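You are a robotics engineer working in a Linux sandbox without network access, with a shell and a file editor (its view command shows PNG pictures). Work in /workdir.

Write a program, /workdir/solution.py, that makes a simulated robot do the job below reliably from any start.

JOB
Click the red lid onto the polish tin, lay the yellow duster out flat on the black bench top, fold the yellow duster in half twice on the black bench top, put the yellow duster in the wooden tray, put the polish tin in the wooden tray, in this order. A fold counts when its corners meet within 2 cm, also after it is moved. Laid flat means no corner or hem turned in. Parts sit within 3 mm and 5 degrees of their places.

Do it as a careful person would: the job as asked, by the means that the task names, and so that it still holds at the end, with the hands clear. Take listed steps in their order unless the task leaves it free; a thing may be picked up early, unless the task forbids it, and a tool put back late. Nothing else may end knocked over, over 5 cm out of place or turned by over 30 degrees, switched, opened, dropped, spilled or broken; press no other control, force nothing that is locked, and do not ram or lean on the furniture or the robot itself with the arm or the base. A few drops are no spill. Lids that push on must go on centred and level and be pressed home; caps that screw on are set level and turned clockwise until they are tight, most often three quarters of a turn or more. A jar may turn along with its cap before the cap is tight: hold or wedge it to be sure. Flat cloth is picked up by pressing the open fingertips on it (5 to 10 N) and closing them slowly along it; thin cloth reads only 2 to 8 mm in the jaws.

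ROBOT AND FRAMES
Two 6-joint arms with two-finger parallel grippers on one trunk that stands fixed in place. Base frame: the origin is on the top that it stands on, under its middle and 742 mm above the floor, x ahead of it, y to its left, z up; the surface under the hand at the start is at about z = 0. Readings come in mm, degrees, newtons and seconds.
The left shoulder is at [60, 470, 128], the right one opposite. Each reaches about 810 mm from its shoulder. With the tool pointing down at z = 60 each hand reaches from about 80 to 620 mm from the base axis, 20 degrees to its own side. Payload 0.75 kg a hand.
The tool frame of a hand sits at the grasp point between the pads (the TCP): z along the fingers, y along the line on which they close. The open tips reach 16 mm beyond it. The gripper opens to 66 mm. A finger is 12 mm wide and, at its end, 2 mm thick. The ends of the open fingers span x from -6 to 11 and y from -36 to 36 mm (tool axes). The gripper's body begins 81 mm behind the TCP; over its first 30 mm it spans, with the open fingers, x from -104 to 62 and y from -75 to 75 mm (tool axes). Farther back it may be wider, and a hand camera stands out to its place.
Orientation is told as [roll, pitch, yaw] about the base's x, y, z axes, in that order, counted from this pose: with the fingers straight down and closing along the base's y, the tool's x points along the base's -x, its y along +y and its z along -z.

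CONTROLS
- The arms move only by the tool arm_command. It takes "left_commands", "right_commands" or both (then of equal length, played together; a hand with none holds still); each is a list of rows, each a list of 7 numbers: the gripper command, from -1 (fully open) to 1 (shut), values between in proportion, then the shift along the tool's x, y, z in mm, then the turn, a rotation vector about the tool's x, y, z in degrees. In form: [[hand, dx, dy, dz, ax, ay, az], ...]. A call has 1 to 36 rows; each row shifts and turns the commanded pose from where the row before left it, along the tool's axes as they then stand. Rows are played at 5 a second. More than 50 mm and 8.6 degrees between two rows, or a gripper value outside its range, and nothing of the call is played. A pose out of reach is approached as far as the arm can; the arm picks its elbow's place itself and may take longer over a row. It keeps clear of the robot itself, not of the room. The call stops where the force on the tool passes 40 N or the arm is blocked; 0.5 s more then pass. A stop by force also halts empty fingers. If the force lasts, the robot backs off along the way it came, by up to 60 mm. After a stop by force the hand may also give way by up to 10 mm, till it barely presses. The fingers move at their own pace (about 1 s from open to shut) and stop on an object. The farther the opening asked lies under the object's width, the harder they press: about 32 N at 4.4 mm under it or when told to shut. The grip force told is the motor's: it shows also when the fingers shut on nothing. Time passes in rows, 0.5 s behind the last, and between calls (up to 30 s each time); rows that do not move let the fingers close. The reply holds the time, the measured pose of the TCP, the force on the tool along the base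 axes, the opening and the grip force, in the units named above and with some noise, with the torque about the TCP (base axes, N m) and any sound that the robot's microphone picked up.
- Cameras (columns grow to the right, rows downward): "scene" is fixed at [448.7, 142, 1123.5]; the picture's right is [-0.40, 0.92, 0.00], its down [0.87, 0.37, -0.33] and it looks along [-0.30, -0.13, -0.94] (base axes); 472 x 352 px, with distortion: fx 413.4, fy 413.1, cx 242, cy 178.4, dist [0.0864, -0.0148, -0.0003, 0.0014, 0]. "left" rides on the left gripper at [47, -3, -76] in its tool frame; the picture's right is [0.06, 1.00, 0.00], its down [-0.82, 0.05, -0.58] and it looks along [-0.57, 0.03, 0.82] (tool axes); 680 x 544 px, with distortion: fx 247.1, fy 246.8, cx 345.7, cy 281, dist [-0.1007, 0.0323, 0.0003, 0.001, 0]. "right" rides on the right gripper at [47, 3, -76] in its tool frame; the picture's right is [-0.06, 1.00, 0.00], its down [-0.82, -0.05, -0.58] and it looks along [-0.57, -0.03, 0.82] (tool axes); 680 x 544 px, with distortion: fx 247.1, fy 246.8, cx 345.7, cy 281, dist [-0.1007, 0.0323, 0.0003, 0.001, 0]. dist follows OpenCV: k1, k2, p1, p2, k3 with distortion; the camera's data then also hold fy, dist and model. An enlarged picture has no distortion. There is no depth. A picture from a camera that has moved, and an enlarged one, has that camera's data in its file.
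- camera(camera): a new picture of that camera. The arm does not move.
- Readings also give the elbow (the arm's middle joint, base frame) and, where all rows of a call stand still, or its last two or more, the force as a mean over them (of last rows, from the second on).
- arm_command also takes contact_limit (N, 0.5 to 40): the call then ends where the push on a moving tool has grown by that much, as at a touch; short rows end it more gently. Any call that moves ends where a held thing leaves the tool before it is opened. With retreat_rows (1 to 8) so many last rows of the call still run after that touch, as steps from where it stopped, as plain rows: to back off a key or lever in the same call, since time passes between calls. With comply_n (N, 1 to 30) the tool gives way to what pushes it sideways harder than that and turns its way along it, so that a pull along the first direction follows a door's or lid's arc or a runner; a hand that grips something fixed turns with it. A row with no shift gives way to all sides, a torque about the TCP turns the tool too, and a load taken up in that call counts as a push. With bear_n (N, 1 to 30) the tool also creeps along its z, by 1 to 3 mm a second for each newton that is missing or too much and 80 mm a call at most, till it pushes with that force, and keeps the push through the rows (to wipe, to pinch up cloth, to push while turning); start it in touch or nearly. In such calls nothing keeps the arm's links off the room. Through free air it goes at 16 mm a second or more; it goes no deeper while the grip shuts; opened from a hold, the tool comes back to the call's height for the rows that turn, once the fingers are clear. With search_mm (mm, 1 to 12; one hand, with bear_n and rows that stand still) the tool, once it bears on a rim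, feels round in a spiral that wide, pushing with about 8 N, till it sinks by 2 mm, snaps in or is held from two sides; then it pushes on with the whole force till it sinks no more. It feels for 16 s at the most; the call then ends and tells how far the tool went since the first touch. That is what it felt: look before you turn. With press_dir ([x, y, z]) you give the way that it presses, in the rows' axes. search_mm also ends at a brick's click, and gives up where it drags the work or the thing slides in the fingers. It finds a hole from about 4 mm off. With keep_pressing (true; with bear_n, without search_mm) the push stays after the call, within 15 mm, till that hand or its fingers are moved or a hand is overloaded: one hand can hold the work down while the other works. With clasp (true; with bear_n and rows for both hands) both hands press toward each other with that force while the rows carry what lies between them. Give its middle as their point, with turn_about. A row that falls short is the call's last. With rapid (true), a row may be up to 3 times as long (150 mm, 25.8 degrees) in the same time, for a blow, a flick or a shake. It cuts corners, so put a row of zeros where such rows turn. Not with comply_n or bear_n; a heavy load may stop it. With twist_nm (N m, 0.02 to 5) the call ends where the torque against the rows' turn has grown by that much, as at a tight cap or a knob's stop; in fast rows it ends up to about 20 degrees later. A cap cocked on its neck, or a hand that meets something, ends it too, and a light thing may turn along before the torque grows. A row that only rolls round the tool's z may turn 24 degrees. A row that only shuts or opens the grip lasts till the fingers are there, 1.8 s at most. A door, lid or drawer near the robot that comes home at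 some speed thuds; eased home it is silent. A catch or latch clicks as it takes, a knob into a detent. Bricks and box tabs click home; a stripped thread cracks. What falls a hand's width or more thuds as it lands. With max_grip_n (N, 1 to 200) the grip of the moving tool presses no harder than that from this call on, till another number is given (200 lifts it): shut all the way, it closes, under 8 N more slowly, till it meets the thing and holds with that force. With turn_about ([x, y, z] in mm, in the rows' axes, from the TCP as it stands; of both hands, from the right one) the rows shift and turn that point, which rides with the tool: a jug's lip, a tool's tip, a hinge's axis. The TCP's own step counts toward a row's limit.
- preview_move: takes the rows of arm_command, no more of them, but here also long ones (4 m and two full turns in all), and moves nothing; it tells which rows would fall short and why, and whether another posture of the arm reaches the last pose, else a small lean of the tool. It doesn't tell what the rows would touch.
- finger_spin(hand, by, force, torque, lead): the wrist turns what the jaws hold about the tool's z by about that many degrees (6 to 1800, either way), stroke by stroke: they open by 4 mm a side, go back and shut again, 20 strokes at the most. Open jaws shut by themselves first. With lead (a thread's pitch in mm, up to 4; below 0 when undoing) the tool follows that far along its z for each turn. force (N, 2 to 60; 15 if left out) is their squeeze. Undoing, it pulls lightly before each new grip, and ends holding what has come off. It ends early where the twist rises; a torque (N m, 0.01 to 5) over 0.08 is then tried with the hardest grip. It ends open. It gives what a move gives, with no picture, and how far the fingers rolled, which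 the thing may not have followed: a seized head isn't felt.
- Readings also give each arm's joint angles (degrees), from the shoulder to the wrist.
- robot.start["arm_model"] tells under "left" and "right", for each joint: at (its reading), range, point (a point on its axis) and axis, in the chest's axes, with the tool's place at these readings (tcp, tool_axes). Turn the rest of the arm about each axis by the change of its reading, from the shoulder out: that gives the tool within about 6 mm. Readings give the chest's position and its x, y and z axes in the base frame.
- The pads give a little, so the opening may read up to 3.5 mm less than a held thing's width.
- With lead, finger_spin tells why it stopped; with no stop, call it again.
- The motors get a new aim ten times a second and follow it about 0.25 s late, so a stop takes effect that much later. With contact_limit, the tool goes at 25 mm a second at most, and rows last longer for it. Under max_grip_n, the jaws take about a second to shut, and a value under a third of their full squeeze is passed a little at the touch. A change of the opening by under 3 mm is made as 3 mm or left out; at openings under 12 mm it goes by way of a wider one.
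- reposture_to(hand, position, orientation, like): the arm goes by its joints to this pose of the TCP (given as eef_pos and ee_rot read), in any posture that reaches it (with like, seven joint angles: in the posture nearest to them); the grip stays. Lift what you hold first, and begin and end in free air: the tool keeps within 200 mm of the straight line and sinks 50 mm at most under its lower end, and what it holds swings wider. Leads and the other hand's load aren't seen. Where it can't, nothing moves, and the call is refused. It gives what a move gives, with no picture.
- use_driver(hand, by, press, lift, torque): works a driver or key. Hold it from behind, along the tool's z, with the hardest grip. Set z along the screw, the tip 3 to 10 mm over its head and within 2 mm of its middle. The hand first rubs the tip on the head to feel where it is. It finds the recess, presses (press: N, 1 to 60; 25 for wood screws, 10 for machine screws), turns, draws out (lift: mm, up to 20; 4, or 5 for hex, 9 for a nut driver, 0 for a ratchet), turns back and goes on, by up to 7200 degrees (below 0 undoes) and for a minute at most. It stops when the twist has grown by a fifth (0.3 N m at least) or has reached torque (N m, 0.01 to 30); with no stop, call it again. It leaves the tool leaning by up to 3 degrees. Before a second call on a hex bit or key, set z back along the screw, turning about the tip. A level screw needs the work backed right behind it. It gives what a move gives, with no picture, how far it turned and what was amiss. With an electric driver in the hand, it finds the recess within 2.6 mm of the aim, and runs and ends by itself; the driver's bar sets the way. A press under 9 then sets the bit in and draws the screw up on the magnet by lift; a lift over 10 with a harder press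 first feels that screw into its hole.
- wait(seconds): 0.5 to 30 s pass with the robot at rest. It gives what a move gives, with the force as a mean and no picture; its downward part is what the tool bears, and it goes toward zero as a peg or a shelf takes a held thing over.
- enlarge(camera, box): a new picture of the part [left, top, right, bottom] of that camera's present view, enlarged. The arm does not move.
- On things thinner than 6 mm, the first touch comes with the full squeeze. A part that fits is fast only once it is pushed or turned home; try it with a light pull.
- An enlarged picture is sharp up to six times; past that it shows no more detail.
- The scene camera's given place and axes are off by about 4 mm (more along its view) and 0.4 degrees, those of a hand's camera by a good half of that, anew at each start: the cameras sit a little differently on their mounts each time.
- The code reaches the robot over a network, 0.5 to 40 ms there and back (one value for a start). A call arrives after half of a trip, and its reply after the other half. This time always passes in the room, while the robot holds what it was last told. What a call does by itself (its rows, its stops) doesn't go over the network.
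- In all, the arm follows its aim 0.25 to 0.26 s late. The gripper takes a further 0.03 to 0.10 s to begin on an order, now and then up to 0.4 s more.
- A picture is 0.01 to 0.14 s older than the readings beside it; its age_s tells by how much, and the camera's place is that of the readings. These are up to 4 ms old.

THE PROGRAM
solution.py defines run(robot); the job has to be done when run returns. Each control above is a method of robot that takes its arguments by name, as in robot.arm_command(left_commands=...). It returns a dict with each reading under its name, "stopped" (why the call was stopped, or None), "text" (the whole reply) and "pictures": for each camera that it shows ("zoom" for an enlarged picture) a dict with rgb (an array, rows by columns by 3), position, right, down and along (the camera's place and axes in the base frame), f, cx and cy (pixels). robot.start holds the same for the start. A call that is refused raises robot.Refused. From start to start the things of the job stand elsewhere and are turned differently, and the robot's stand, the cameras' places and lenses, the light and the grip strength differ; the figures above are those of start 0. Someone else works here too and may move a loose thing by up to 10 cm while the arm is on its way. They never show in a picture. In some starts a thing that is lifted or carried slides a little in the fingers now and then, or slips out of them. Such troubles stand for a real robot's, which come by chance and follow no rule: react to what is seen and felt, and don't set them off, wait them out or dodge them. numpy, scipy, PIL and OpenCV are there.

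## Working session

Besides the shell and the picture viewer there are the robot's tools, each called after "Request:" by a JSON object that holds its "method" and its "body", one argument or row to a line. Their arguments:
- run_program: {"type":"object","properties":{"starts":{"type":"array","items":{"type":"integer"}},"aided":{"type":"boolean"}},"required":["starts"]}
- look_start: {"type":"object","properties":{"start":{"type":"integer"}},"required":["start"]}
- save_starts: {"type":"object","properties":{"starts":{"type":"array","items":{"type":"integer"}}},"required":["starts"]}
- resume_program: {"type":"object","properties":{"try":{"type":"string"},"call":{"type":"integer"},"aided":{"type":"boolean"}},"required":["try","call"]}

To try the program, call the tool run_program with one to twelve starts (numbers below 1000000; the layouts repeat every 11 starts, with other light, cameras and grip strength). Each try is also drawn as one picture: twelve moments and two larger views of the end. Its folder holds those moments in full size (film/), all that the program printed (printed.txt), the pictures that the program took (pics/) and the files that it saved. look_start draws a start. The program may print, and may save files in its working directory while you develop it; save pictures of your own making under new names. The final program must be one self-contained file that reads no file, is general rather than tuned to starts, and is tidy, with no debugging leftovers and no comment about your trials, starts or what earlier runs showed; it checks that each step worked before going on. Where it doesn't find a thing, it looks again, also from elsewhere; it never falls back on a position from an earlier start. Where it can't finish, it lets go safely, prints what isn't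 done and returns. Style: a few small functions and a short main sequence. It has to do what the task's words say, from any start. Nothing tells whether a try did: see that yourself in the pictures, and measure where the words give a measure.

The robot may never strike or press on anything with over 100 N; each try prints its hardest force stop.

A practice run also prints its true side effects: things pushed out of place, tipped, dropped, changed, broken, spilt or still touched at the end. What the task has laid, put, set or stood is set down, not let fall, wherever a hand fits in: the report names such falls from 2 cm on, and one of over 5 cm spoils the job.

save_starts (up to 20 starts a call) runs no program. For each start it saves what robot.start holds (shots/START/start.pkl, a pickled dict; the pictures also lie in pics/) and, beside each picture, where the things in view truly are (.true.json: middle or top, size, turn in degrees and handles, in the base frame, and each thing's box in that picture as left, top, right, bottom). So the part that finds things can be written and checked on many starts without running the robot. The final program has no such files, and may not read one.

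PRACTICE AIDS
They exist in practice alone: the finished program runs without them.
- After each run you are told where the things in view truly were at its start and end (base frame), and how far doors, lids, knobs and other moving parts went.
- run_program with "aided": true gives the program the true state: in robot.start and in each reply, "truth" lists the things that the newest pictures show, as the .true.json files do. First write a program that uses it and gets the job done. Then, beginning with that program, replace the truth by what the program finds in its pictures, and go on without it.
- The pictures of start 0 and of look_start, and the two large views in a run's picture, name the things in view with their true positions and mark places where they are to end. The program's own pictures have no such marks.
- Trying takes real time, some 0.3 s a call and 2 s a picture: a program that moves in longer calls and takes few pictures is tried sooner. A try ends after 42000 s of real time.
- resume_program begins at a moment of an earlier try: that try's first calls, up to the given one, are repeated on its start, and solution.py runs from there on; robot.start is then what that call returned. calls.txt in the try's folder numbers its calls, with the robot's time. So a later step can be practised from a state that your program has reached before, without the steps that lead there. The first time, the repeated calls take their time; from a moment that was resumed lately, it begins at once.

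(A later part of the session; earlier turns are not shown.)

```bash
cd /workdir && cat src/k_tray.py src/l_main.py; cat build.sh; cat dev/full.py dev/e30.py dev/cached.py | cut -c1-220 | head -300
```

```text
# ---------------------------------------------------------------- the tray

FLOOR, INNER = 6.0, vec(153, 113)  # the height of the tray's floor, and half its inner length and width
Tray = namedtuple("Tray", "middle length across")  # `length` points ahead, `across` away from where the duster is folded
Berth = namedtuple("Berth", "middle way run_up")  # where the duster is laid, along which way, and how much earlier it touches down
SCOOP, BITE = Pinch(52, 9, 14, wad=FOUR_LAYERS[1]), 36.0  # the folded duster is held so far from its last crease
# The way of the fingertips that hold it, on the bench and then in the tray: how far ahead, how high, the hands' tilt, the share of the run-up.
ASCENT = (SCOOP.opening / 2, 7, 6, 0), (0, 45, 6, 0), (-14, 110, 6, 0), (-20, 170, 10, 0)
DESCENT = (-169, 166, 20, 1), (-169, 142, 20, 1), (-139, 118, 20, 1), (-109, 103, 20, 1), (-73, 76, 16, 0.5), (-36, 41, 10, 0), (-12, 18, 6, 0), (0, 12, 3, 0)
RELEASE = (12, 12, 0, 0), (25, 12, 0, 0), (28, 30, 0, 0), (28, 90, 0, 0)


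def locate_tray(rig):
    park(rig)
    middle, angle = search(rig, find_tray, "tray")
    length = heading(angle) * np.sign(heading(angle)[0])
    return Tray(middle, length, np.cross(length, Z) * side(rig.near))


def room_in(tray, points):
    """How far the outermost of the points lies inside the tray's walls."""
    return (INNER - np.abs((points - tray.middle) @ np.column_stack([tray.length, tray.across]))).min()


def side_toward(points, way):
    """The way in which that side of a square outline faces which is turned most nearly to a given way."""
    box = frame(points)
    return max(unit(box - np.roll(box, 1, 0)), key=lambda normal: normal @ way)


def slide(rig, hand, start, goal):
    """Press the open fingers on the folded duster and slide it to a goal. True if it was still there."""
    rot, steps = aim(outward(hand, goal)), int(norm(goal - start) / 12) + 2
    path = [tipped(start + share * (goal - start) + 4 * Z, rot) for share in np.r_[0, 0, 0, 0, np.linspace(0, 1, steps), 1, 1]]
    if not (reachable(hand, *path[0]) and reachable(hand, *path[-1])):
        raise Trouble("the folded duster is out of reach")
    hover(rig, {hand: raised(path[0], 8)}, WIDEST, 6)
    there = undisturbed(rig)
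    if there:
        rig.move({hand: [path[0]]}, pace=8)
        rig.nudge({hand: path}, bear_n=5)
    rig.lift([hand], 60)
    return there


def plan_carrier(hand, hold, middle, crease, berth, lean):
    """The poses in which a hand gathers up its end of the crease, rises, lays the duster in a berth and leaves; None if it cannot."""
    end = berth.middle + turn(wrap(bearing(berth.way) - bearing(crease)) * Z) @ (hold - middle)
    poses = [reaching(hand, place + (ahead - share * berth.run_up) * way + z * Z, yaw, (yaw,), (lean,), None, tilt * np.cross(Z, way))
             for place, way, course in ((hold, crease, ASCENT), (end, berth.way, DESCENT + RELEASE))
             for yaw in [bearing(way) + 90 * side(hand)] for ahead, z, tilt, share in course]
    if not all(poses) or min(norm((backed(pose, TOOL)[0] - SHOULDER[hand])[:2]) for pose in poses) < 105:
        return None
    return poses[0], poses[1:len(ASCENT) + 1], poses[len(ASCENT) + 1:-4], [(*pose, width) for pose, width in zip(poses[-4:], (30, 56, 56, 56))]


def plan_carry(rig, points, crease, berths, deeper):
    """The poses in which both hands take the folded duster by its last crease to one of the berths, leaning as evenly as they can."""
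    holds, middle = {}, frame(points).mean(0)
    for hand, inset in ((rig.far, 16 + deeper / 4), (rig.near, 23 + deeper / 2)):
        out = np.cross(crease, Z) * side(hand)
        edge = crossings(points, crossings(points, middle, crease)[1] - 32 * crease, out)[1]
        holds[hand] = crossings(points, edge - 35 * out, crease)[1] + (35 - inset) * out - (BITE + deeper) * crease
    plans = ({hand: plan_carrier(hand, holds[hand], middle, crease, berth, lean if hand == rig.near else 62 + deeper / 2 - lean) for hand in HANDS}
             for lean in range(32, 52, 3) for berth in berths)
    return first(plan for plan in plans if all(plan.values()))


def berths_in(rig, tray):
    """Berths that leave one end of the tray free. Where the tray stands far back, the loose ends are drawn in over its front rim."""
    places = ((50, 36), (60, 30)) if tray.middle[0] < 110 else ((20, 0), (-20, 0))
    return [Berth(at(tray.middle + along * tray.length - aside * tray.across, FLOOR), turn(angle * side(rig.near) * Z) @ -tray.length, run_up)
            for along, run_up in places for aside, angle in ((0, 0), (10, 0), (5, 6), (20, 0), (13, 6), (0, -6), (6, 12))]


def carry_duster(rig, plan, middle):
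    """Hold the layers down with one fingertip of each hand and gather the crease against it. It is carried only if no open layer is missed."""
    poses = {hand: plan[hand][0] for hand in HANDS}
    hover(rig, poses, SCOOP.opening, 1.5)
    if undisturbed(rig):
        if pinch_up(rig, poses, SCOOP, middle) and FOUR_LAYERS[0] < rig.width(rig.near) < FOUR_LAYERS[1]:
            return lay_down(rig, plan)
        rig.move({hand: [(at(rig.pose(hand)[0], point[2] + 5), rot), (point + 5 * Z, rot, SCOOP.opening)] for hand, (point, rot) in poses.items()}, pace=8)
    let_go(rig, HANDS, SCOOP.opening)


def put_in_tray(rig, points):
    """Lay the folded duster into the tray with both hands. True if it lies there, still folded."""
    crease = -X
    for attempt in range(7):
        tray, middle, crease = locate_tray(rig), frame(points).mean(0), side_toward(points, crease)
        if room_in(tray, points) > -3:
            return True
        if room_in(tray, middle) > 30:
            slide(rig, rig.far, at(middle, FLOOR), at(tray.middle + 35 * tray.length, FLOOR))
        elif plan := plan_carry(rig, points, crease, berths_in(rig, tray), 4 * (attempt % 3)):
            carry_duster(rig, plan, middle)
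        else:
            slide(rig, rig.near, middle, vec(250, 70 * side(rig.near), 0))
        points = survey(rig, 10)
        if not is_packet(points, 3):
            break
    return False


def pack_tin(rig):
    """Stand the tin in the free end of the tray; the near hand first passes it to where the far one can reach it."""
    for _ in range(8):
        tray, tin, points = locate_tray(rig), find_tin(rig), survey(rig, 10)
        if room_in(tray, tin) > 22:
            return
        if norm((tin - SHOULDER[rig.far])[:2]) < 565:
            places = [tray.middle + along * tray.length + across * tray.across for along in (-108, 108) for across in (-45, 0, 45)]
            move_tin(rig, rig.far, tin, at(min(places, key=lambda place: depth(points, place)), FLOOR), 44)
        else:
            move_tin(rig, rig.near, tin, vec(260, 25 * side(rig.near), 0), 12)
    raise Trouble("the tin is not in the tray")


# ---------------------------------------------------------------- the job

def pack_duster(rig):
    """Lay the duster out, fold it twice and put it in the tray, beginning anew wherever the folds are spoilt."""
    clear_bench(rig)
    while True:
        packet = fold_twice(rig, lay_out(rig))
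        if packet is not None and put_in_tray(rig, packet):
            return


def give_up(rig):
    """Bring whatever is held down to the bench, and let go of it."""
    for hand in HANDS:
        point, rot = rig.pose(hand)
        if rig.opening[hand] == 0 and holds_cloth(rig, hand):
            rig.move({hand: [(at(point, TIP + 3), rot)]}, pace=8, contact_limit=8)
            rig.grip([hand], WIDEST)


STEPS = (("the lid is not on the tin", close_tin),
         ("the duster is not folded and in the tray", pack_duster),
         ("the tin is not in the tray", pack_tin))


def run(robot):
    rig, left = Rig(robot), list(STEPS)
    try:
        get_ready(rig)
        while left:
            left[0][1](rig)
            left.pop(0)
    except (Trouble, robot.Refused) as trouble:
        print(f"Stopped, as {trouble}:", "; ".join(name for name, _ in left))
        give_up(rig)
    park(rig)
#!/bin/bash
cd /workdir; cat src/[a-y]_*.py dev/devlib.py "$@" > solution.py; python3 -m py_compile solution.py
CAP = 1e9
for name in 'put_lid_on press_lid move_tin fetch draw_out fold_once fold_again slide put_in_tray tug bring_over'.split(): told(name)
@hooked('survey')
def _(old, rig, *a):
    if not a and rig.reading['time_s'] > CAP: raise Trouble('time is up')
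    return old(rig, *a)
@hooked('plan_sheet')
def _(old, rig, points, edge, drape, *a):
    out = old(rig, points, edge, drape, *a)
    if out: log(f"> sheet {'-x' if drape.drag == 70 else '+x' if drape.drag < 50 else '*x'} twist {drape.twist:.0f} length {edge.length:.0f} worth {edge.worth:.2f}")
    return out
@hooked('undisturbed')
def _(old, rig):
    out = old(rig)
    if not out: log('   DISTURBED', now(rig))
    return out
@hooked('locate_tray')
def _(old, rig):
    t = old(rig); log('   tray', t.middle, round(bearing(t.length)), (truth(rig, 'wooden tray') or {}).get('centre')); return t
@hooked('find_tin')
def _(old, rig):
    t = old(rig); log('   tin', now(rig), t, (truth(rig, 'polish tin lid') or {}).get('centre')); return t
@hooked('follow')
def _(old, rig, paths, pace, rest=0):
    old(rig, paths, pace, rest)
    if rest and norm(np.subtract(*[p[-1][0] for p in paths.values()])) < 400: keep(f'{N[0]:02d}hang', rig.look(rig.near)); dust(rig, f'hang w={[rig.width(h) for h in HANDS]}')
@hooked('press_and_shut')
def _(old, rig, draws, pinch):
    old(rig, draws, pinch)
    if pinch.thickness: log('   shut', now(rig), pinch.opening, {h: rig.width(h) for h in draws})
@hooked('nudge', Rig)
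def _(old, rig, paths, **k):
    old(rig, paths, **k)
    if k == {'bear_n': 5}: log('   slid, off by', *[rig.pose(h)[0] - p[-1][0] for h, p in paths.items()])
CAP = 440
LAX = [0]
@hooked('shut_higher')
def _(old, rig, hands):
    a = {h: rig.width(h) for h in HANDS}; z = [fingertips(rig.pose(h))[2] for h in hands]; old(rig, hands)
    log('   higher', now(rig), hands, a, '->', {h: rig.width(h) for h in HANDS}, 'z', np.array(z), np.array([fingertips(rig.pose(h))[2] for h in hands]))
@hooked('press_and_shut')
def _(old, rig, draws, pinch):
    old(rig, draws, pinch)
    if pinch.wad < 99: log('   scoop', now(rig), {h: rig.width(h) for h in draws})
@hooked('lay_down')
def _(old, rig, plan):
    if len(plan[rig.near][2]) != 7: return old(rig, plan)
    follow(rig, {hand: poses[1] for hand, poses in plan.items()}, 35, rest=3)
    follow(rig, {hand: poses[2] for hand, poses in plan.items()}, 24)
    keep(f'{N[0]:02d}down', rig.look_at(at(rig.pose(rig.near)[0] + rig.pose(rig.far)[0], 0) / 2, 190)); dust(rig, 'down'); show(rig, 'down')
    rig.move({hand: poses[3] for hand, poses in plan.items()}, pace=16)
@hooked('survey')
def _(old, rig, *a):
    LAX[0] = rig.reading['time_s']
    if LAX[0] > 640: raise Trouble('time is up')
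    return old(rig, *a)
@hooked('is_flat')
def _(old, points, slack=0):
    strict = old(points, slack)
    if cover(points) > 0.95: log('   flat?', strict, [(round(c.short), bool(c.sharp)) for c in whole_square(points)])
    return strict or old(points, 12 * (LAX[0] > 340))
def fold_twice(rig, points):
    for step, before, after in ((fold_once, is_flat, is_strip), (fold_again, is_strip, is_packet)):
        for _ in range(4):
            step(rig, points)
            points = survey(rig, 6)
            if not before(points, 12):
                break
        log('   accepted', after(points))
        if not after(points, 25): return None
    return points
@hooked('is_packet')
def _(old, points, slack=0):
    if slack == 3: log('   packet?', old(points, 3)); return old(points, 30)
    return old(points, slack)
@hooked('calibrate')
def _(old, rig):
    f = [x for x in sorted(glob.glob(f'/workdir/runs/*_start{start_no()}/cal.pkl')) if int(x.split('/')[3][:3]) >= 7]
    if f: rig.calibration = Calibration(pickle.load(open(f[-1], 'rb'))[1])
    else: old(rig); pickle.dump((None, rig.calibration.values), open('cal.pkl', 'wb'))
```

```bash
cd /workdir && cat dev/devlib.py; cat dev/ed.py; sed -n 1,200p dev/fake.py
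```

```text
import pickle, time, os, json, glob
np.set_printoptions(precision=1, suppress=True, linewidth=200)
T0 = time.time(); N = [0]
def log(*a):
    with open('log.txt', 'a') as f: print(*a, file=f)
def start_no(): return int(os.getcwd().split('start')[-1].split('_')[0])
def run_no(): return int(os.getcwd().split('/')[-1][:3]) if 'runs' in os.getcwd() else 0
def now(rig): return f"t={rig.reading['time_s']:.0f}"
def truth(rig, name):
    return ([x for x in rig.reading.get('truth', []) if x['name'] == name and ('centre' in x or 'bench' in name)] + [None])[0]
def true_corners(rig):
    d = truth(rig, 'yellow duster'); return None if d is None else np.array(d['own_corners'])
def dust(rig, tag=''):
    d = truth(rig, 'yellow duster')
    if d is None: return log('   duster', tag)
    C = np.array(d['own_corners']); D = norm(C[:, None] - C); pairs = min(max(D[0, 1], D[2, 3]), max(D[0, 3], D[1, 2]))
    log('   duster', tag, np.int32(C).tolist(), 'open', d['lies_open'], 'top', d['top_z'], f'pairs {pairs:.0f} all {D.max():.0f} xy {norm(C[:, None, :2] - C[:, :2]).max():.0f}')
def show(rig, tag, hands=HANDS):
    for h in hands:
        p, R = rig.pose(h)
        log(f"   {tag} {now(rig)} {h} tip={fingertips((p, R))} z={np.round(R[:,2],2).tolist()} F={rig.reading[h+'_ft_force']} w={rig.width(h)} q={rig.joints(h)} {rig.reading['stopped'] or ''}")
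def keep(name, pic):
    pickle.dump(pic, open(f'k_{name}.pkl', 'wb')); cv2.imwrite(f'k_{name}.png', pic['rgb'][..., ::-1]); return pic
def hooked(name, owner=None):
    def wrapper(f):
        if owner: old = getattr(owner, name); setattr(owner, name, lambda *a, **k: f(old, *a, **k))
        else: old = globals()[name]; globals()[name] = lambda *a, **k: f(old, *a, **k)
    return wrapper
def told(name):
    @hooked(name)
    def _(old, rig, *a, **k):
        log(f'> {name} {now(rig)}', *[x if not isinstance(x, np.ndarray) or x.size < 4 else '.' for x in a if not isinstance(x, (dict, list, Tray))]); out = old(rig, *a, **k)
        if isinstance(out, (bool, np.bool_)): log(f'< {name} {out}')
        return out
@hooked('look_at', Rig)
def _(old, rig, *a): rig.last = old(rig, *a); return rig.last
@hooked('send', Rig)
def _(old, rig, rows, **k):
    ok = old(rig, rows, **k)
    if not ok: log('   STOP', now(rig), rig.reading['stopped'], {h: (fingertips(rig.pose(h)), rig.reading[h + '_ft_force']) for h in rows})
    return ok
@hooked('survey')
def _(old, rig, *a):
    points = old(rig, *a); N[0] += 1; keep(f'{N[0]:02d}lie', rig.last); q = corners(points)
    if 'truth' in rig.reading: rig.look('scene')
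    dust(rig, f"LIE {N[0]} {now(rig)} cover={cover(points):.3f} sides={sides(q)} frame={sides(frame(points))[:2]}")
    pickle.dump((points, truth(rig, 'yellow duster'), rig.calibration.values), open(f't_{N[0]:02d}lie.pkl', 'wb')); return points
@hooked('pinch_up')
def _(old, rig, poses, pinch, *a):
    out = old(rig, poses, pinch, *a)
    log(f'   pinch {now(rig)} {tuple(pinch)} {out}', *[f"{h} at {fingertips(p)[:2]} closing {bearing(p[1][:, 1]):.0f} lean {np.degrees(np.arccos(-p[1][2, 2])):.0f} w={rig.width(h)}" for h, p in poses.items()]); return out
@hooked('calibrate')
def _(old, rig):
    old(rig); pickle.dump((None, rig.calibration.values), open('cal.pkl', 'wb'))
def begin(robot):
    rig = Rig(robot); rig.near, rig.far = HANDS if start_no() % 11 == 7 else HANDS[::-1]; calibrate(rig); return rig
def sub(f,a,b):
    s=open(f).read(); assert s.count(a)==1,(f,a,s.count(a)); open(f,'w').write(s.replace(a,b))
def cut(f,a,b,new):
    s=open(f).read(); i=s.index(a); j=s.index(b,i) if b else len(s); open(f,'w').write(s[:i]+new+s[j:])
"""dry run: an ideal arm without physics, to catch coding errors and poses out of reach"""
import pickle, sys, os, runpy, numpy as np, json, glob
os.makedirs('/tmp/dry_start%s'%sys.argv[1],exist_ok=True); os.chdir('/tmp/dry_start%s'%sys.argv[1]); open('log.txt','w')
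S=runpy.run_path('/workdir/solution.py'); G=S['run'].__globals__; globals().update({k:v for k,v in G.items() if not k.startswith('__')})
class Fake:
    class Refused(Exception): pass
    def __init__(s,n):
        s.start=pickle.load(open(f'/workdir/shots/{n}/start.pkl','rb')); s.T=json.load(open(f'/workdir/shots/{n}/pics/000_scene.true.json'))['things']
        s.r=dict(s.start); s.r.update(text='heard: snap',stopped=None); s.P={h:(vec(*s.r[h+'_eef_pos']),Rotation.from_euler('xyz',s.r[h+'_ee_rot'],degrees=True).as_matrix()@FINGERS_DOWN) for h in HANDS}; s.q={h:inverse(h,*s.P[h]) for h in HANDS}; s.n=0; s.thick=55
    def arm_command(s,rapid=False,**k):
        s.n+=1; json.dumps(k)
        for h in HANDS:
            rows=k.get(h+'_commands')
            if not rows: continue
            assert len(rows)<=36; p,R=s.P[h]; assert not (rapid and 'bear_n' in k)
            for r in rows:
                assert norm(vec(*r[1:4]))<=(150 if rapid else 50) and norm(vec(*r[4:]))<=(25.8 if rapid else 8.6),r
                p=p+R@r[1:4]; R=R@turn(r[4:]); q=inverse(h,p,R,s.q[h][3])
                if np.any(q<vec(-174,-104,16,-174,-104,-174)) or np.any(q>vec(172,70,170,172,125,172)) or np.abs(q-s.q[h]).max()>35: print('call',s.n,'t',round(s.r['time_s'],1),h,'LIMIT',p,q,s.q[h])
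                if not has_room(p,R): print('t',round(s.r['time_s'],1),h,'TRUNK',p)
                s.q[h]=q
            s.P[h]=p,R; n=len(rows); m=-1 if h=='left' else 1
            s.r.update({h+'_eef_pos':p.tolist(),h+'_ee_rot':Rotation.from_matrix(R@FINGERS_DOWN).as_euler('xyz',degrees=True).tolist(),h+'_joint angles':[m*q[0],q[1],0,q[2],m*q[3],q[4],m*q[5]],h+'_gripper_width':max(s.thick,33*(1-rows[-1][0]))})
        s.r['time_s']+=n*0.2+0.5; return dict(s.r)
    def camera(s,camera): return dict(s.r)
    def wait(s,seconds): s.r['time_s']+=seconds; return dict(s.r)
    def enlarge(s,camera,box): return {'pictures':{'zoom':s.start['pictures'][camera]}}
f=Fake(int(sys.argv[1])); where={t['name']:vec(*t.get('centre',t.get('top',[0,0,0]))) for t in f.T}; s=1 if int(sys.argv[1])%11==7 else -1
G['calibrate']=lambda rig:None; Rig.PLAY=np.zeros(6)
G['undisturbed']=lambda *a:True
G['find_round']=lambda pic,thing,*a,**k:(at(where.get('polish tin lid' if thing.name=='red lid' else 'polish tin',vec(300,300*s,0)),thing.top),thing.radius)
G['lid_in_hand']=lambda rig,hand,pic,held:held
old_down=G['set_down']
def set_down(rig,hand,spot,h): old_down(rig,hand,spot,h); where['polish tin']=spot
G['set_down']=set_down
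old_pack=G['pack_tin']
def rect(c,w,h,a=0):
    Q=[c+turn(a*Z)@vec(i*w/2,j*h/2,0) for i,j in((1,1),(-1,1),(-1,-1),(1,-1))]
    return evened(np.concatenate([np.linspace(Q[k-1],Q[k],120,endpoint=False) for k in range(4)]))
heap=rect(at(where['yellow duster'],0),110,200); tray=G['locate_tray'](type('R',(Rig,),{'near':'left' if s>0 else 'right'})(Fake(int(sys.argv[1]))))
seq=[heap,heap,rect(vec(240,170*s,0),90,280,10),rect(vec(240,170*s,0),230,290,20),rect(vec(235,170*s,0),310,310,3),rect(vec(233,92*s,0),312,155,2),rect(vec(252,70*s,0),157,157,-2)]
seq+=[rect(tray.middle+35*tray.length,157,157,bearing(tray.length))]+[rect(tray.middle+78*tray.length-37*tray.across,150,150,bearing(tray.length))]*7
def survey(rig,z=3):
    park(rig,rest=2); f.thick=3 if len(seq)>7 else 55; log('survey',now(rig),len(seq)); return seq.pop(0)
G['survey']=survey
S['run'](f); print('time',round(f.r['time_s']),'calls',f.n,'left',len(seq))
```

```bash
cd /workdir && cat dev/packets.py; cat /tmp/r2.py; ls runs | tail -30; ls runs/053_start110 | head -80; cat runs/053_start110/log.txt | cut -c1-260 | head -120
```

```text
import glob,pickle,os,numpy as np,cv2
src=''.join(open(f).read() for f in sorted(glob.glob('/workdir/src/[a-y]_*.py'))); exec(src)
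def load(runs):
    out=[]
    for d in sorted(x for r in runs for x in glob.glob(f'/workdir/runs/{r}_start*')):
        last=None
        for f in sorted(glob.glob(d+'/t_*lie.pkl')):
            try: pts,tr=pickle.load(open(f,'rb'))[:2]
            except Exception: continue
            if tr is None or not 0.2<cover(pts)<0.3: continue
            C=np.array(tr['own_corners'],float); D=norm(C[:,None]-C).max(); S=np.sort(sides(frame(pts))[:2])
            if D>90 or S[0]<135 or S[1]>200: continue
            if last is not None and np.abs(C-last).max()<3: continue
            last=C; k=os.path.join(d,os.path.basename(f).replace('t_','k_',1))
            if os.path.exists(k): out.append(dict(name=d[-12:].replace('_start','/').strip('/s')+'/'+os.path.basename(f)[2:-7],pts=pts,C=C,D=D,pic=pickle.load(open(k,'rb')),tray=C[:,2].min()>5.5))
    return out
if __name__=='__main__':
    P=load(['04[0-9]','05[0-9]','03[5-9]']); print(len(P)); print([(p['name'],round(p['D'])) for p in P])
import sys; sys.path.insert(0,'dev')
from packets import *
P=[p for p in load(['04[1-9]','05[0-9]','038']) if sides(frame(p['pts']))[:2].sum()<340 and cover(p['pts'])>0.225]
def feats(p,thr=0.05,reach=55):
    pts=p['pts']; box=frame(pts); k=norm(box[:,:2]-p['C'][:,:2].mean(0)).argmin(); c=box[k]; u,v=unit(box[k-1]-c),unit(box[(k+1)%4]-c)
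    grid=Map(c,70,1); g=grid.draw(p['pic'],np.log(np.float32(p['pic']['rgb'][...,:2].sum(2))+10),z=10 if p['tray'] else 6)[0]
    r=cv2.morphologyEx(blur(g,0.9),cv2.MORPH_BLACKHAT,disc(4))
    a,b=(grid.places-c)@u,(grid.places-c)@v; inside=cv2.erode(cv2.fillPoly(np.zeros(g.shape,np.uint8),[np.int32(grid.cell(pts).round())],1),disc(2))>0
    lines=sum(patches((r>thr)&inside,8),np.zeros(g.shape))>0
    # the nearest place to the corner that can be reached from the middle without a line behind it
    near=(a<reach)&(b<reach)&lines; d=np.minimum(a,b)[near]
    deep=np.percentile(d,97) if len(d) else 0
    m=near&(a<b); da=np.percentile(a[m],95) if m.any() else 0
    m=near&(a>=b); db=np.percentile(b[m],95) if m.any() else 0
    oa=np.max([((pts-c)@u)[(abs((pts-c)@v-t)<3)].min() for t in (25,35)]); ob=np.max([((pts-c)@v)[(abs((pts-c)@u-t)<3)].min() for t in (25,35)])
    S=sides(box)[:2]
    return dict(deep=deep,top=np.hypot(max(da,oa),max(db,ob)),notch=norm(pts-c).min(),sum=S.sum()-314,box=100*(S.prod()/area(pts)-1),lack=max(0,100*(0.25-cover(pts)))*4,diff=abs(S[0]-S[1]))
if __name__=='__main__':
    F=[feats(p) for p in P]; D=np.array([p['D'] for p in P])
    for p,f in sorted(zip(P,F),key=lambda x:x[0]['D']): print(f"{p['name']:12s} {'T' if p['tray'] else ' '} s{p['D']:3.0f}",' '.join(f'{k} {v:5.1f}' for k,v in f.items()))
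    good=D<=20.4
    for k in F[0]:
        x=np.array([f[k] for f in F]); print(k,'auc',round((x[good][:,None]<x[~good]).mean(),3))
    pickle.dump((F,D,[p['name'] for p in P]),open('/tmp/F.pkl','wb'))
046_start100
047_start100
048_start100
049_start200
049_start201
049_start202
049_start203
049_start204
049_start205
049_start206
049_start207
049_start208
049_start209
049_start210
049_start212
050_start100
051_start100
052_start100
053_start100
053_start103
053_start105
053_start107
053_start108
053_start110
053_start117
053_start200
053_start203
053_start208
053_start210
053_start212
calls.txt
film.png
k_01lie.pkl
k_01lie.png
k_02lie.pkl
k_02lie.png
k_03hang.pkl
k_03hang.png
k_03lie.pkl
k_03lie.png
k_04hang.pkl
k_04hang.png
k_04lie.pkl
k_04lie.png
k_05hang.pkl
k_05hang.png
k_05lie.pkl
k_05lie.png
k_06hang.pkl
k_06hang.png
k_06lie.pkl
k_06lie.png
k_07hang.pkl
k_07hang.png
k_07lie.pkl
k_07lie.png
k_08lie.pkl
k_08lie.png
k_09hang.pkl
k_09hang.png
k_09lie.pkl
k_09lie.png
k_10lie.pkl
k_10lie.png
k_11hang.pkl
k_11hang.png
k_11lie.pkl
k_11lie.png
k_12lie.pkl
k_12lie.png
k_13hang.pkl
k_13hang.png
k_13lie.pkl
k_13lie.png
log.txt
printed.txt
solution.py
t_01lie.pkl
t_02lie.pkl
t_03lie.pkl
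t_04lie.pkl
t_05lie.pkl
t_06lie.pkl
t_07lie.pkl
t_08lie.pkl
t_09lie.pkl
t_10lie.pkl
t_11lie.pkl
t_12lie.pkl
t_13lie.pkl
> put_lid_on t=2 right [1.6 0.  0. ]
< put_lid_on True
> press_lid t=31 right
< press_lid True
   tin t=43 [ 276.8 -279.7   38.5] [279.0, -279.0, 33.0]
> move_tin t=43 right [ 276.8 -279.7   38.5] [ 280. -540.    0.] 12
   tin t=59 [ 282.6 -539.6   38.5] [285.0, -537.0, 33.0]
   duster LIE 1 t=59 cover=0.149 sides=[120.8 101.5 162.2  65.9] frame=[193.5 110.1] [[-109, -198, 1], [-106, -56, 2], [-104, -203, 45], [-201, -278, 1]] open 0.23 top 84.0 pairs 142 all 241 xy 241
   duster LIE 2 t=59 cover=0.145 sides=[130.3  88.  161.2  64.7] frame=[191.2 108.3] [[-109, -198, 1], [-106, -56, 2], [-104, -203, 45], [-201, -278, 1]] open 0.23 top 84.0 pairs 142 all 241 xy 241
> fetch t=59 . 15
   duster LIE 3 t=89 cover=0.373 sides=[285.4  88.7 340.7  58.3] frame=[342.7 172. ] [[328, -11, 1], [232, -141, 1], [216, -307, 1], [272, -168, 1]] open 0.41 top 38.0 pairs 162 all 316 xy 316
> sheet +x twist -18 length 165 worth 0.32
   pinch t=112 (48, 11, 0, 0, inf) True left at [306.4 -35.9] closing 63 lean 46 w=3.4 right at [ 308.4 -176.9] closing 63 lean 40 w=4.2
   duster hang w=[3.1, 3.8] [[69, -8, 246], [-1, -24, 119], [54, -182, 138], [29, -149, 283]] open 0.15 top 358.0 pairs 151 all 208 xy 175
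   duster LIE 4 t=129 cover=0.406 sides=[188.7 143.3 170.8 238.2] frame=[229.8 245.4] [[351, -26, 1], [228, -25, 1], [205, -166, 11], [331, -163, 1]] open 0.41 top 55.0 pairs 126 all 203 xy 202
> sheet -x twist 70 length 142 worth 0.42
   pinch t=162 (48, 11, 0, 0, inf) True left at [305.2  -8.7] closing 110 lean 0 w=4.0 right at [176.  -61.8] closing 110 lean 28 w=2.9
   duster hang w=[3.6, 2.9] [[497, -14, 272], [466, -125, 205], [499, -162, 115], [508, 1, 90]] open 0.13 top 329.0 pairs 165 all 216 xy 163
   duster LIE 5 t=177 cover=0.518 sides=[200.4 195.5 196.  274.5] frame=[242.5 279.1] [[122, -7, 1], [155, -118, 2], [302, -186, 1], [273, 55, 1]] open 0.54 top 46.0 pairs 163 all 254 xy 254
> sheet +x twist 2 length 194 worth 0.62
   pinch t=199 (48, 11, 0, 0, inf) True left at [266.9   2.3] closing -47 lean 38 w=2.0 right at [ 262. -151.] closing 43 lean 38 w=1.8
   duster hang w=[1.8, 1.8] [[94, 4, 34], [12, -203, 69], [69, -228, 307], [73, 1, 256]] open 0.18 top 319.0 pairs 235 all 359 xy 233
   duster LIE 6 t=215 cover=0.687 sides=[262.5 170.4 312.1 249.6] frame=[309.2 261.8] [[170, -25, 1], [135, -183, 1], [396, -241, 1], [334, 23, 1]] open 0.71 top 27.0 pairs 267 all 313 xy 313
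> sheet -x twist -89 length 199 worth 0.82
   pinch t=238 (48, 11, 0, 0, inf) True left at [ 217.2 -219.6] closing 44 lean 46 w=2.6 right at [ 358.9 -219.8] closing 134 lean 36 w=2.2
   duster hang w=[2.6, 2.2] [[555, -16, 14], [466, -41, 210], [468, -177, 287], [490, -227, 61]] open 0.16 top 317.0 pairs 226 all 329 xy 221
   duster LIE 7 t=256 cover=0.854 sides=[272.6 291.6 289.4 216.2] frame=[312.  316.3] [[437, 27, -2], [204, -5, 1], [102, -166, 1], [360, -253, 23]] open 0.87 top 23.0 pairs 273 all 387 xy 387
> sheet *x twist 11 length 275 worth 1.11
   pinch t=277 (48, 11, 0, 0, inf) True left at [382.5   7.4] closing 79 lean 0 w=2.6 right at [ 356.2 -222.3] closing 124 lean 20 w=2.5
   duster hang w=[2.6, 2.5] [[76, -57, 284], [13, -33, 78], [53, -314, 47], [36, -283, 279]] open 0.2 top 318.0 pairs 235 all 350 xy 284
   duster LIE 8 t=294 cover=0.770 sides=[248.9 279.8 245.2 281.1] frame=[262.1 314.4] [[418, -54, -58], [185, -47, 22], [161, -337, 1], [411, -298, -19]] open 0.83 top 22.0 pairs 254 all 387 xy 382
> tug t=294
   duster LIE 9 t=312 cover=0.984 sides=[284.4 294.9 290.9 312.1] frame=[317.  320.1] [[386, -21, 1], [91, -37, 21], [70, -331, 1], [360, -318, 1]] open 0.98 top 21.0 pairs 296 all 443 xy 443
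   flat? False [(5, True), (23, False), (1, True), (26, False)]
> sheet *x twist -90 length 311 worth 3.48
   pinch t=327 (48, 11, 0, 0, inf) True left at [106.3 -56.8] closing -45 lean 0 w=2.3 right at [352.1 -44. ] closing -135 lean 14 w=2.0
   duster hang w=[2.3, 2.0] [[26, -304, 284], [54, -89, 278], [-32, -40, 44], [42, -325, 50]] open 0.17 top 311.0 pairs 254 all 361 xy 294
   duster LIE 10 t=345 cover=0.814 sides=[301.4 259.4 303.7 229.6] frame=[318.5 286.3] [[399, -308, 9], [428, -62, -57], [180, 5, 1], [160, -295, 19]] open 0.84 top 19.0 pairs 263 all 382 xy 382
> tug t=345
   duster LIE 11 t=362 cover=0.994 sides=[302.1 294.2 299.1 288.7] frame=[319.5 318.2] [[351, -335, 1], [362, -51, 16], [73, 9, 1], [57, -293, 19]] open 0.99 top 19.0 pairs 298 all 442 xy 442
   flat? False [(22, False), (-1, True), (22, False), (8, True)]
> sheet *x twist -84 length 311 worth 3.14
   pinch t=391 (48, 11, 0, 0, inf) True left at [ 74.6 -23.6] closing 84 lean 8 w=2.9 right at [326.6 -48. ] closing -141 lean 30 w=2.9
   duster hang w=[2.7, 2.9] [[6, -336, 47], [42, -289, 298], [42, -34, 283], [36, -41, 39]] open 0.15 top 315.0 pairs 258 all 385 xy 304
   duster LIE 12 t=407 cover=0.814 sides=[297.5 259.8 309.2 231.1] frame=[316.5 274.1] [[145, -322, 1], [431, -317, -32], [408, -34, -60], [177, -23, 18]] open 0.85 top 18.0 pairs 288 all 395 xy 390
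> tug t=407
   duster LIE 13 t=425 cover=0.998 sides=[301.7 301.9 299.5 295.4] frame=[318.4 319.7] [[67, -320, 1], [371, -303, 16], [387, -10, 1], [84, -17, 18]] open 0.99 top 18.0 pairs 304 all 446 xy 446
   flat? False [(3, True), (21, False), (0, True), (17, False)]
> sheet *x twist -89 length 311 worth 3.31
   pinch t=446 (48, 11, 0, 0, inf) True left at [109. -41.] closing -46 lean 10 w=2.3 right at [350.  -33.2] closing -136 lean 16 w=2.1
   duster hang w=[2.5, 2.1] [[-2, -51, 32], [36, -340, 58], [48, -299, 289], [58, -88, 269]] open 0.16 top 312.0 pairs 247 all 361 xy 291
```

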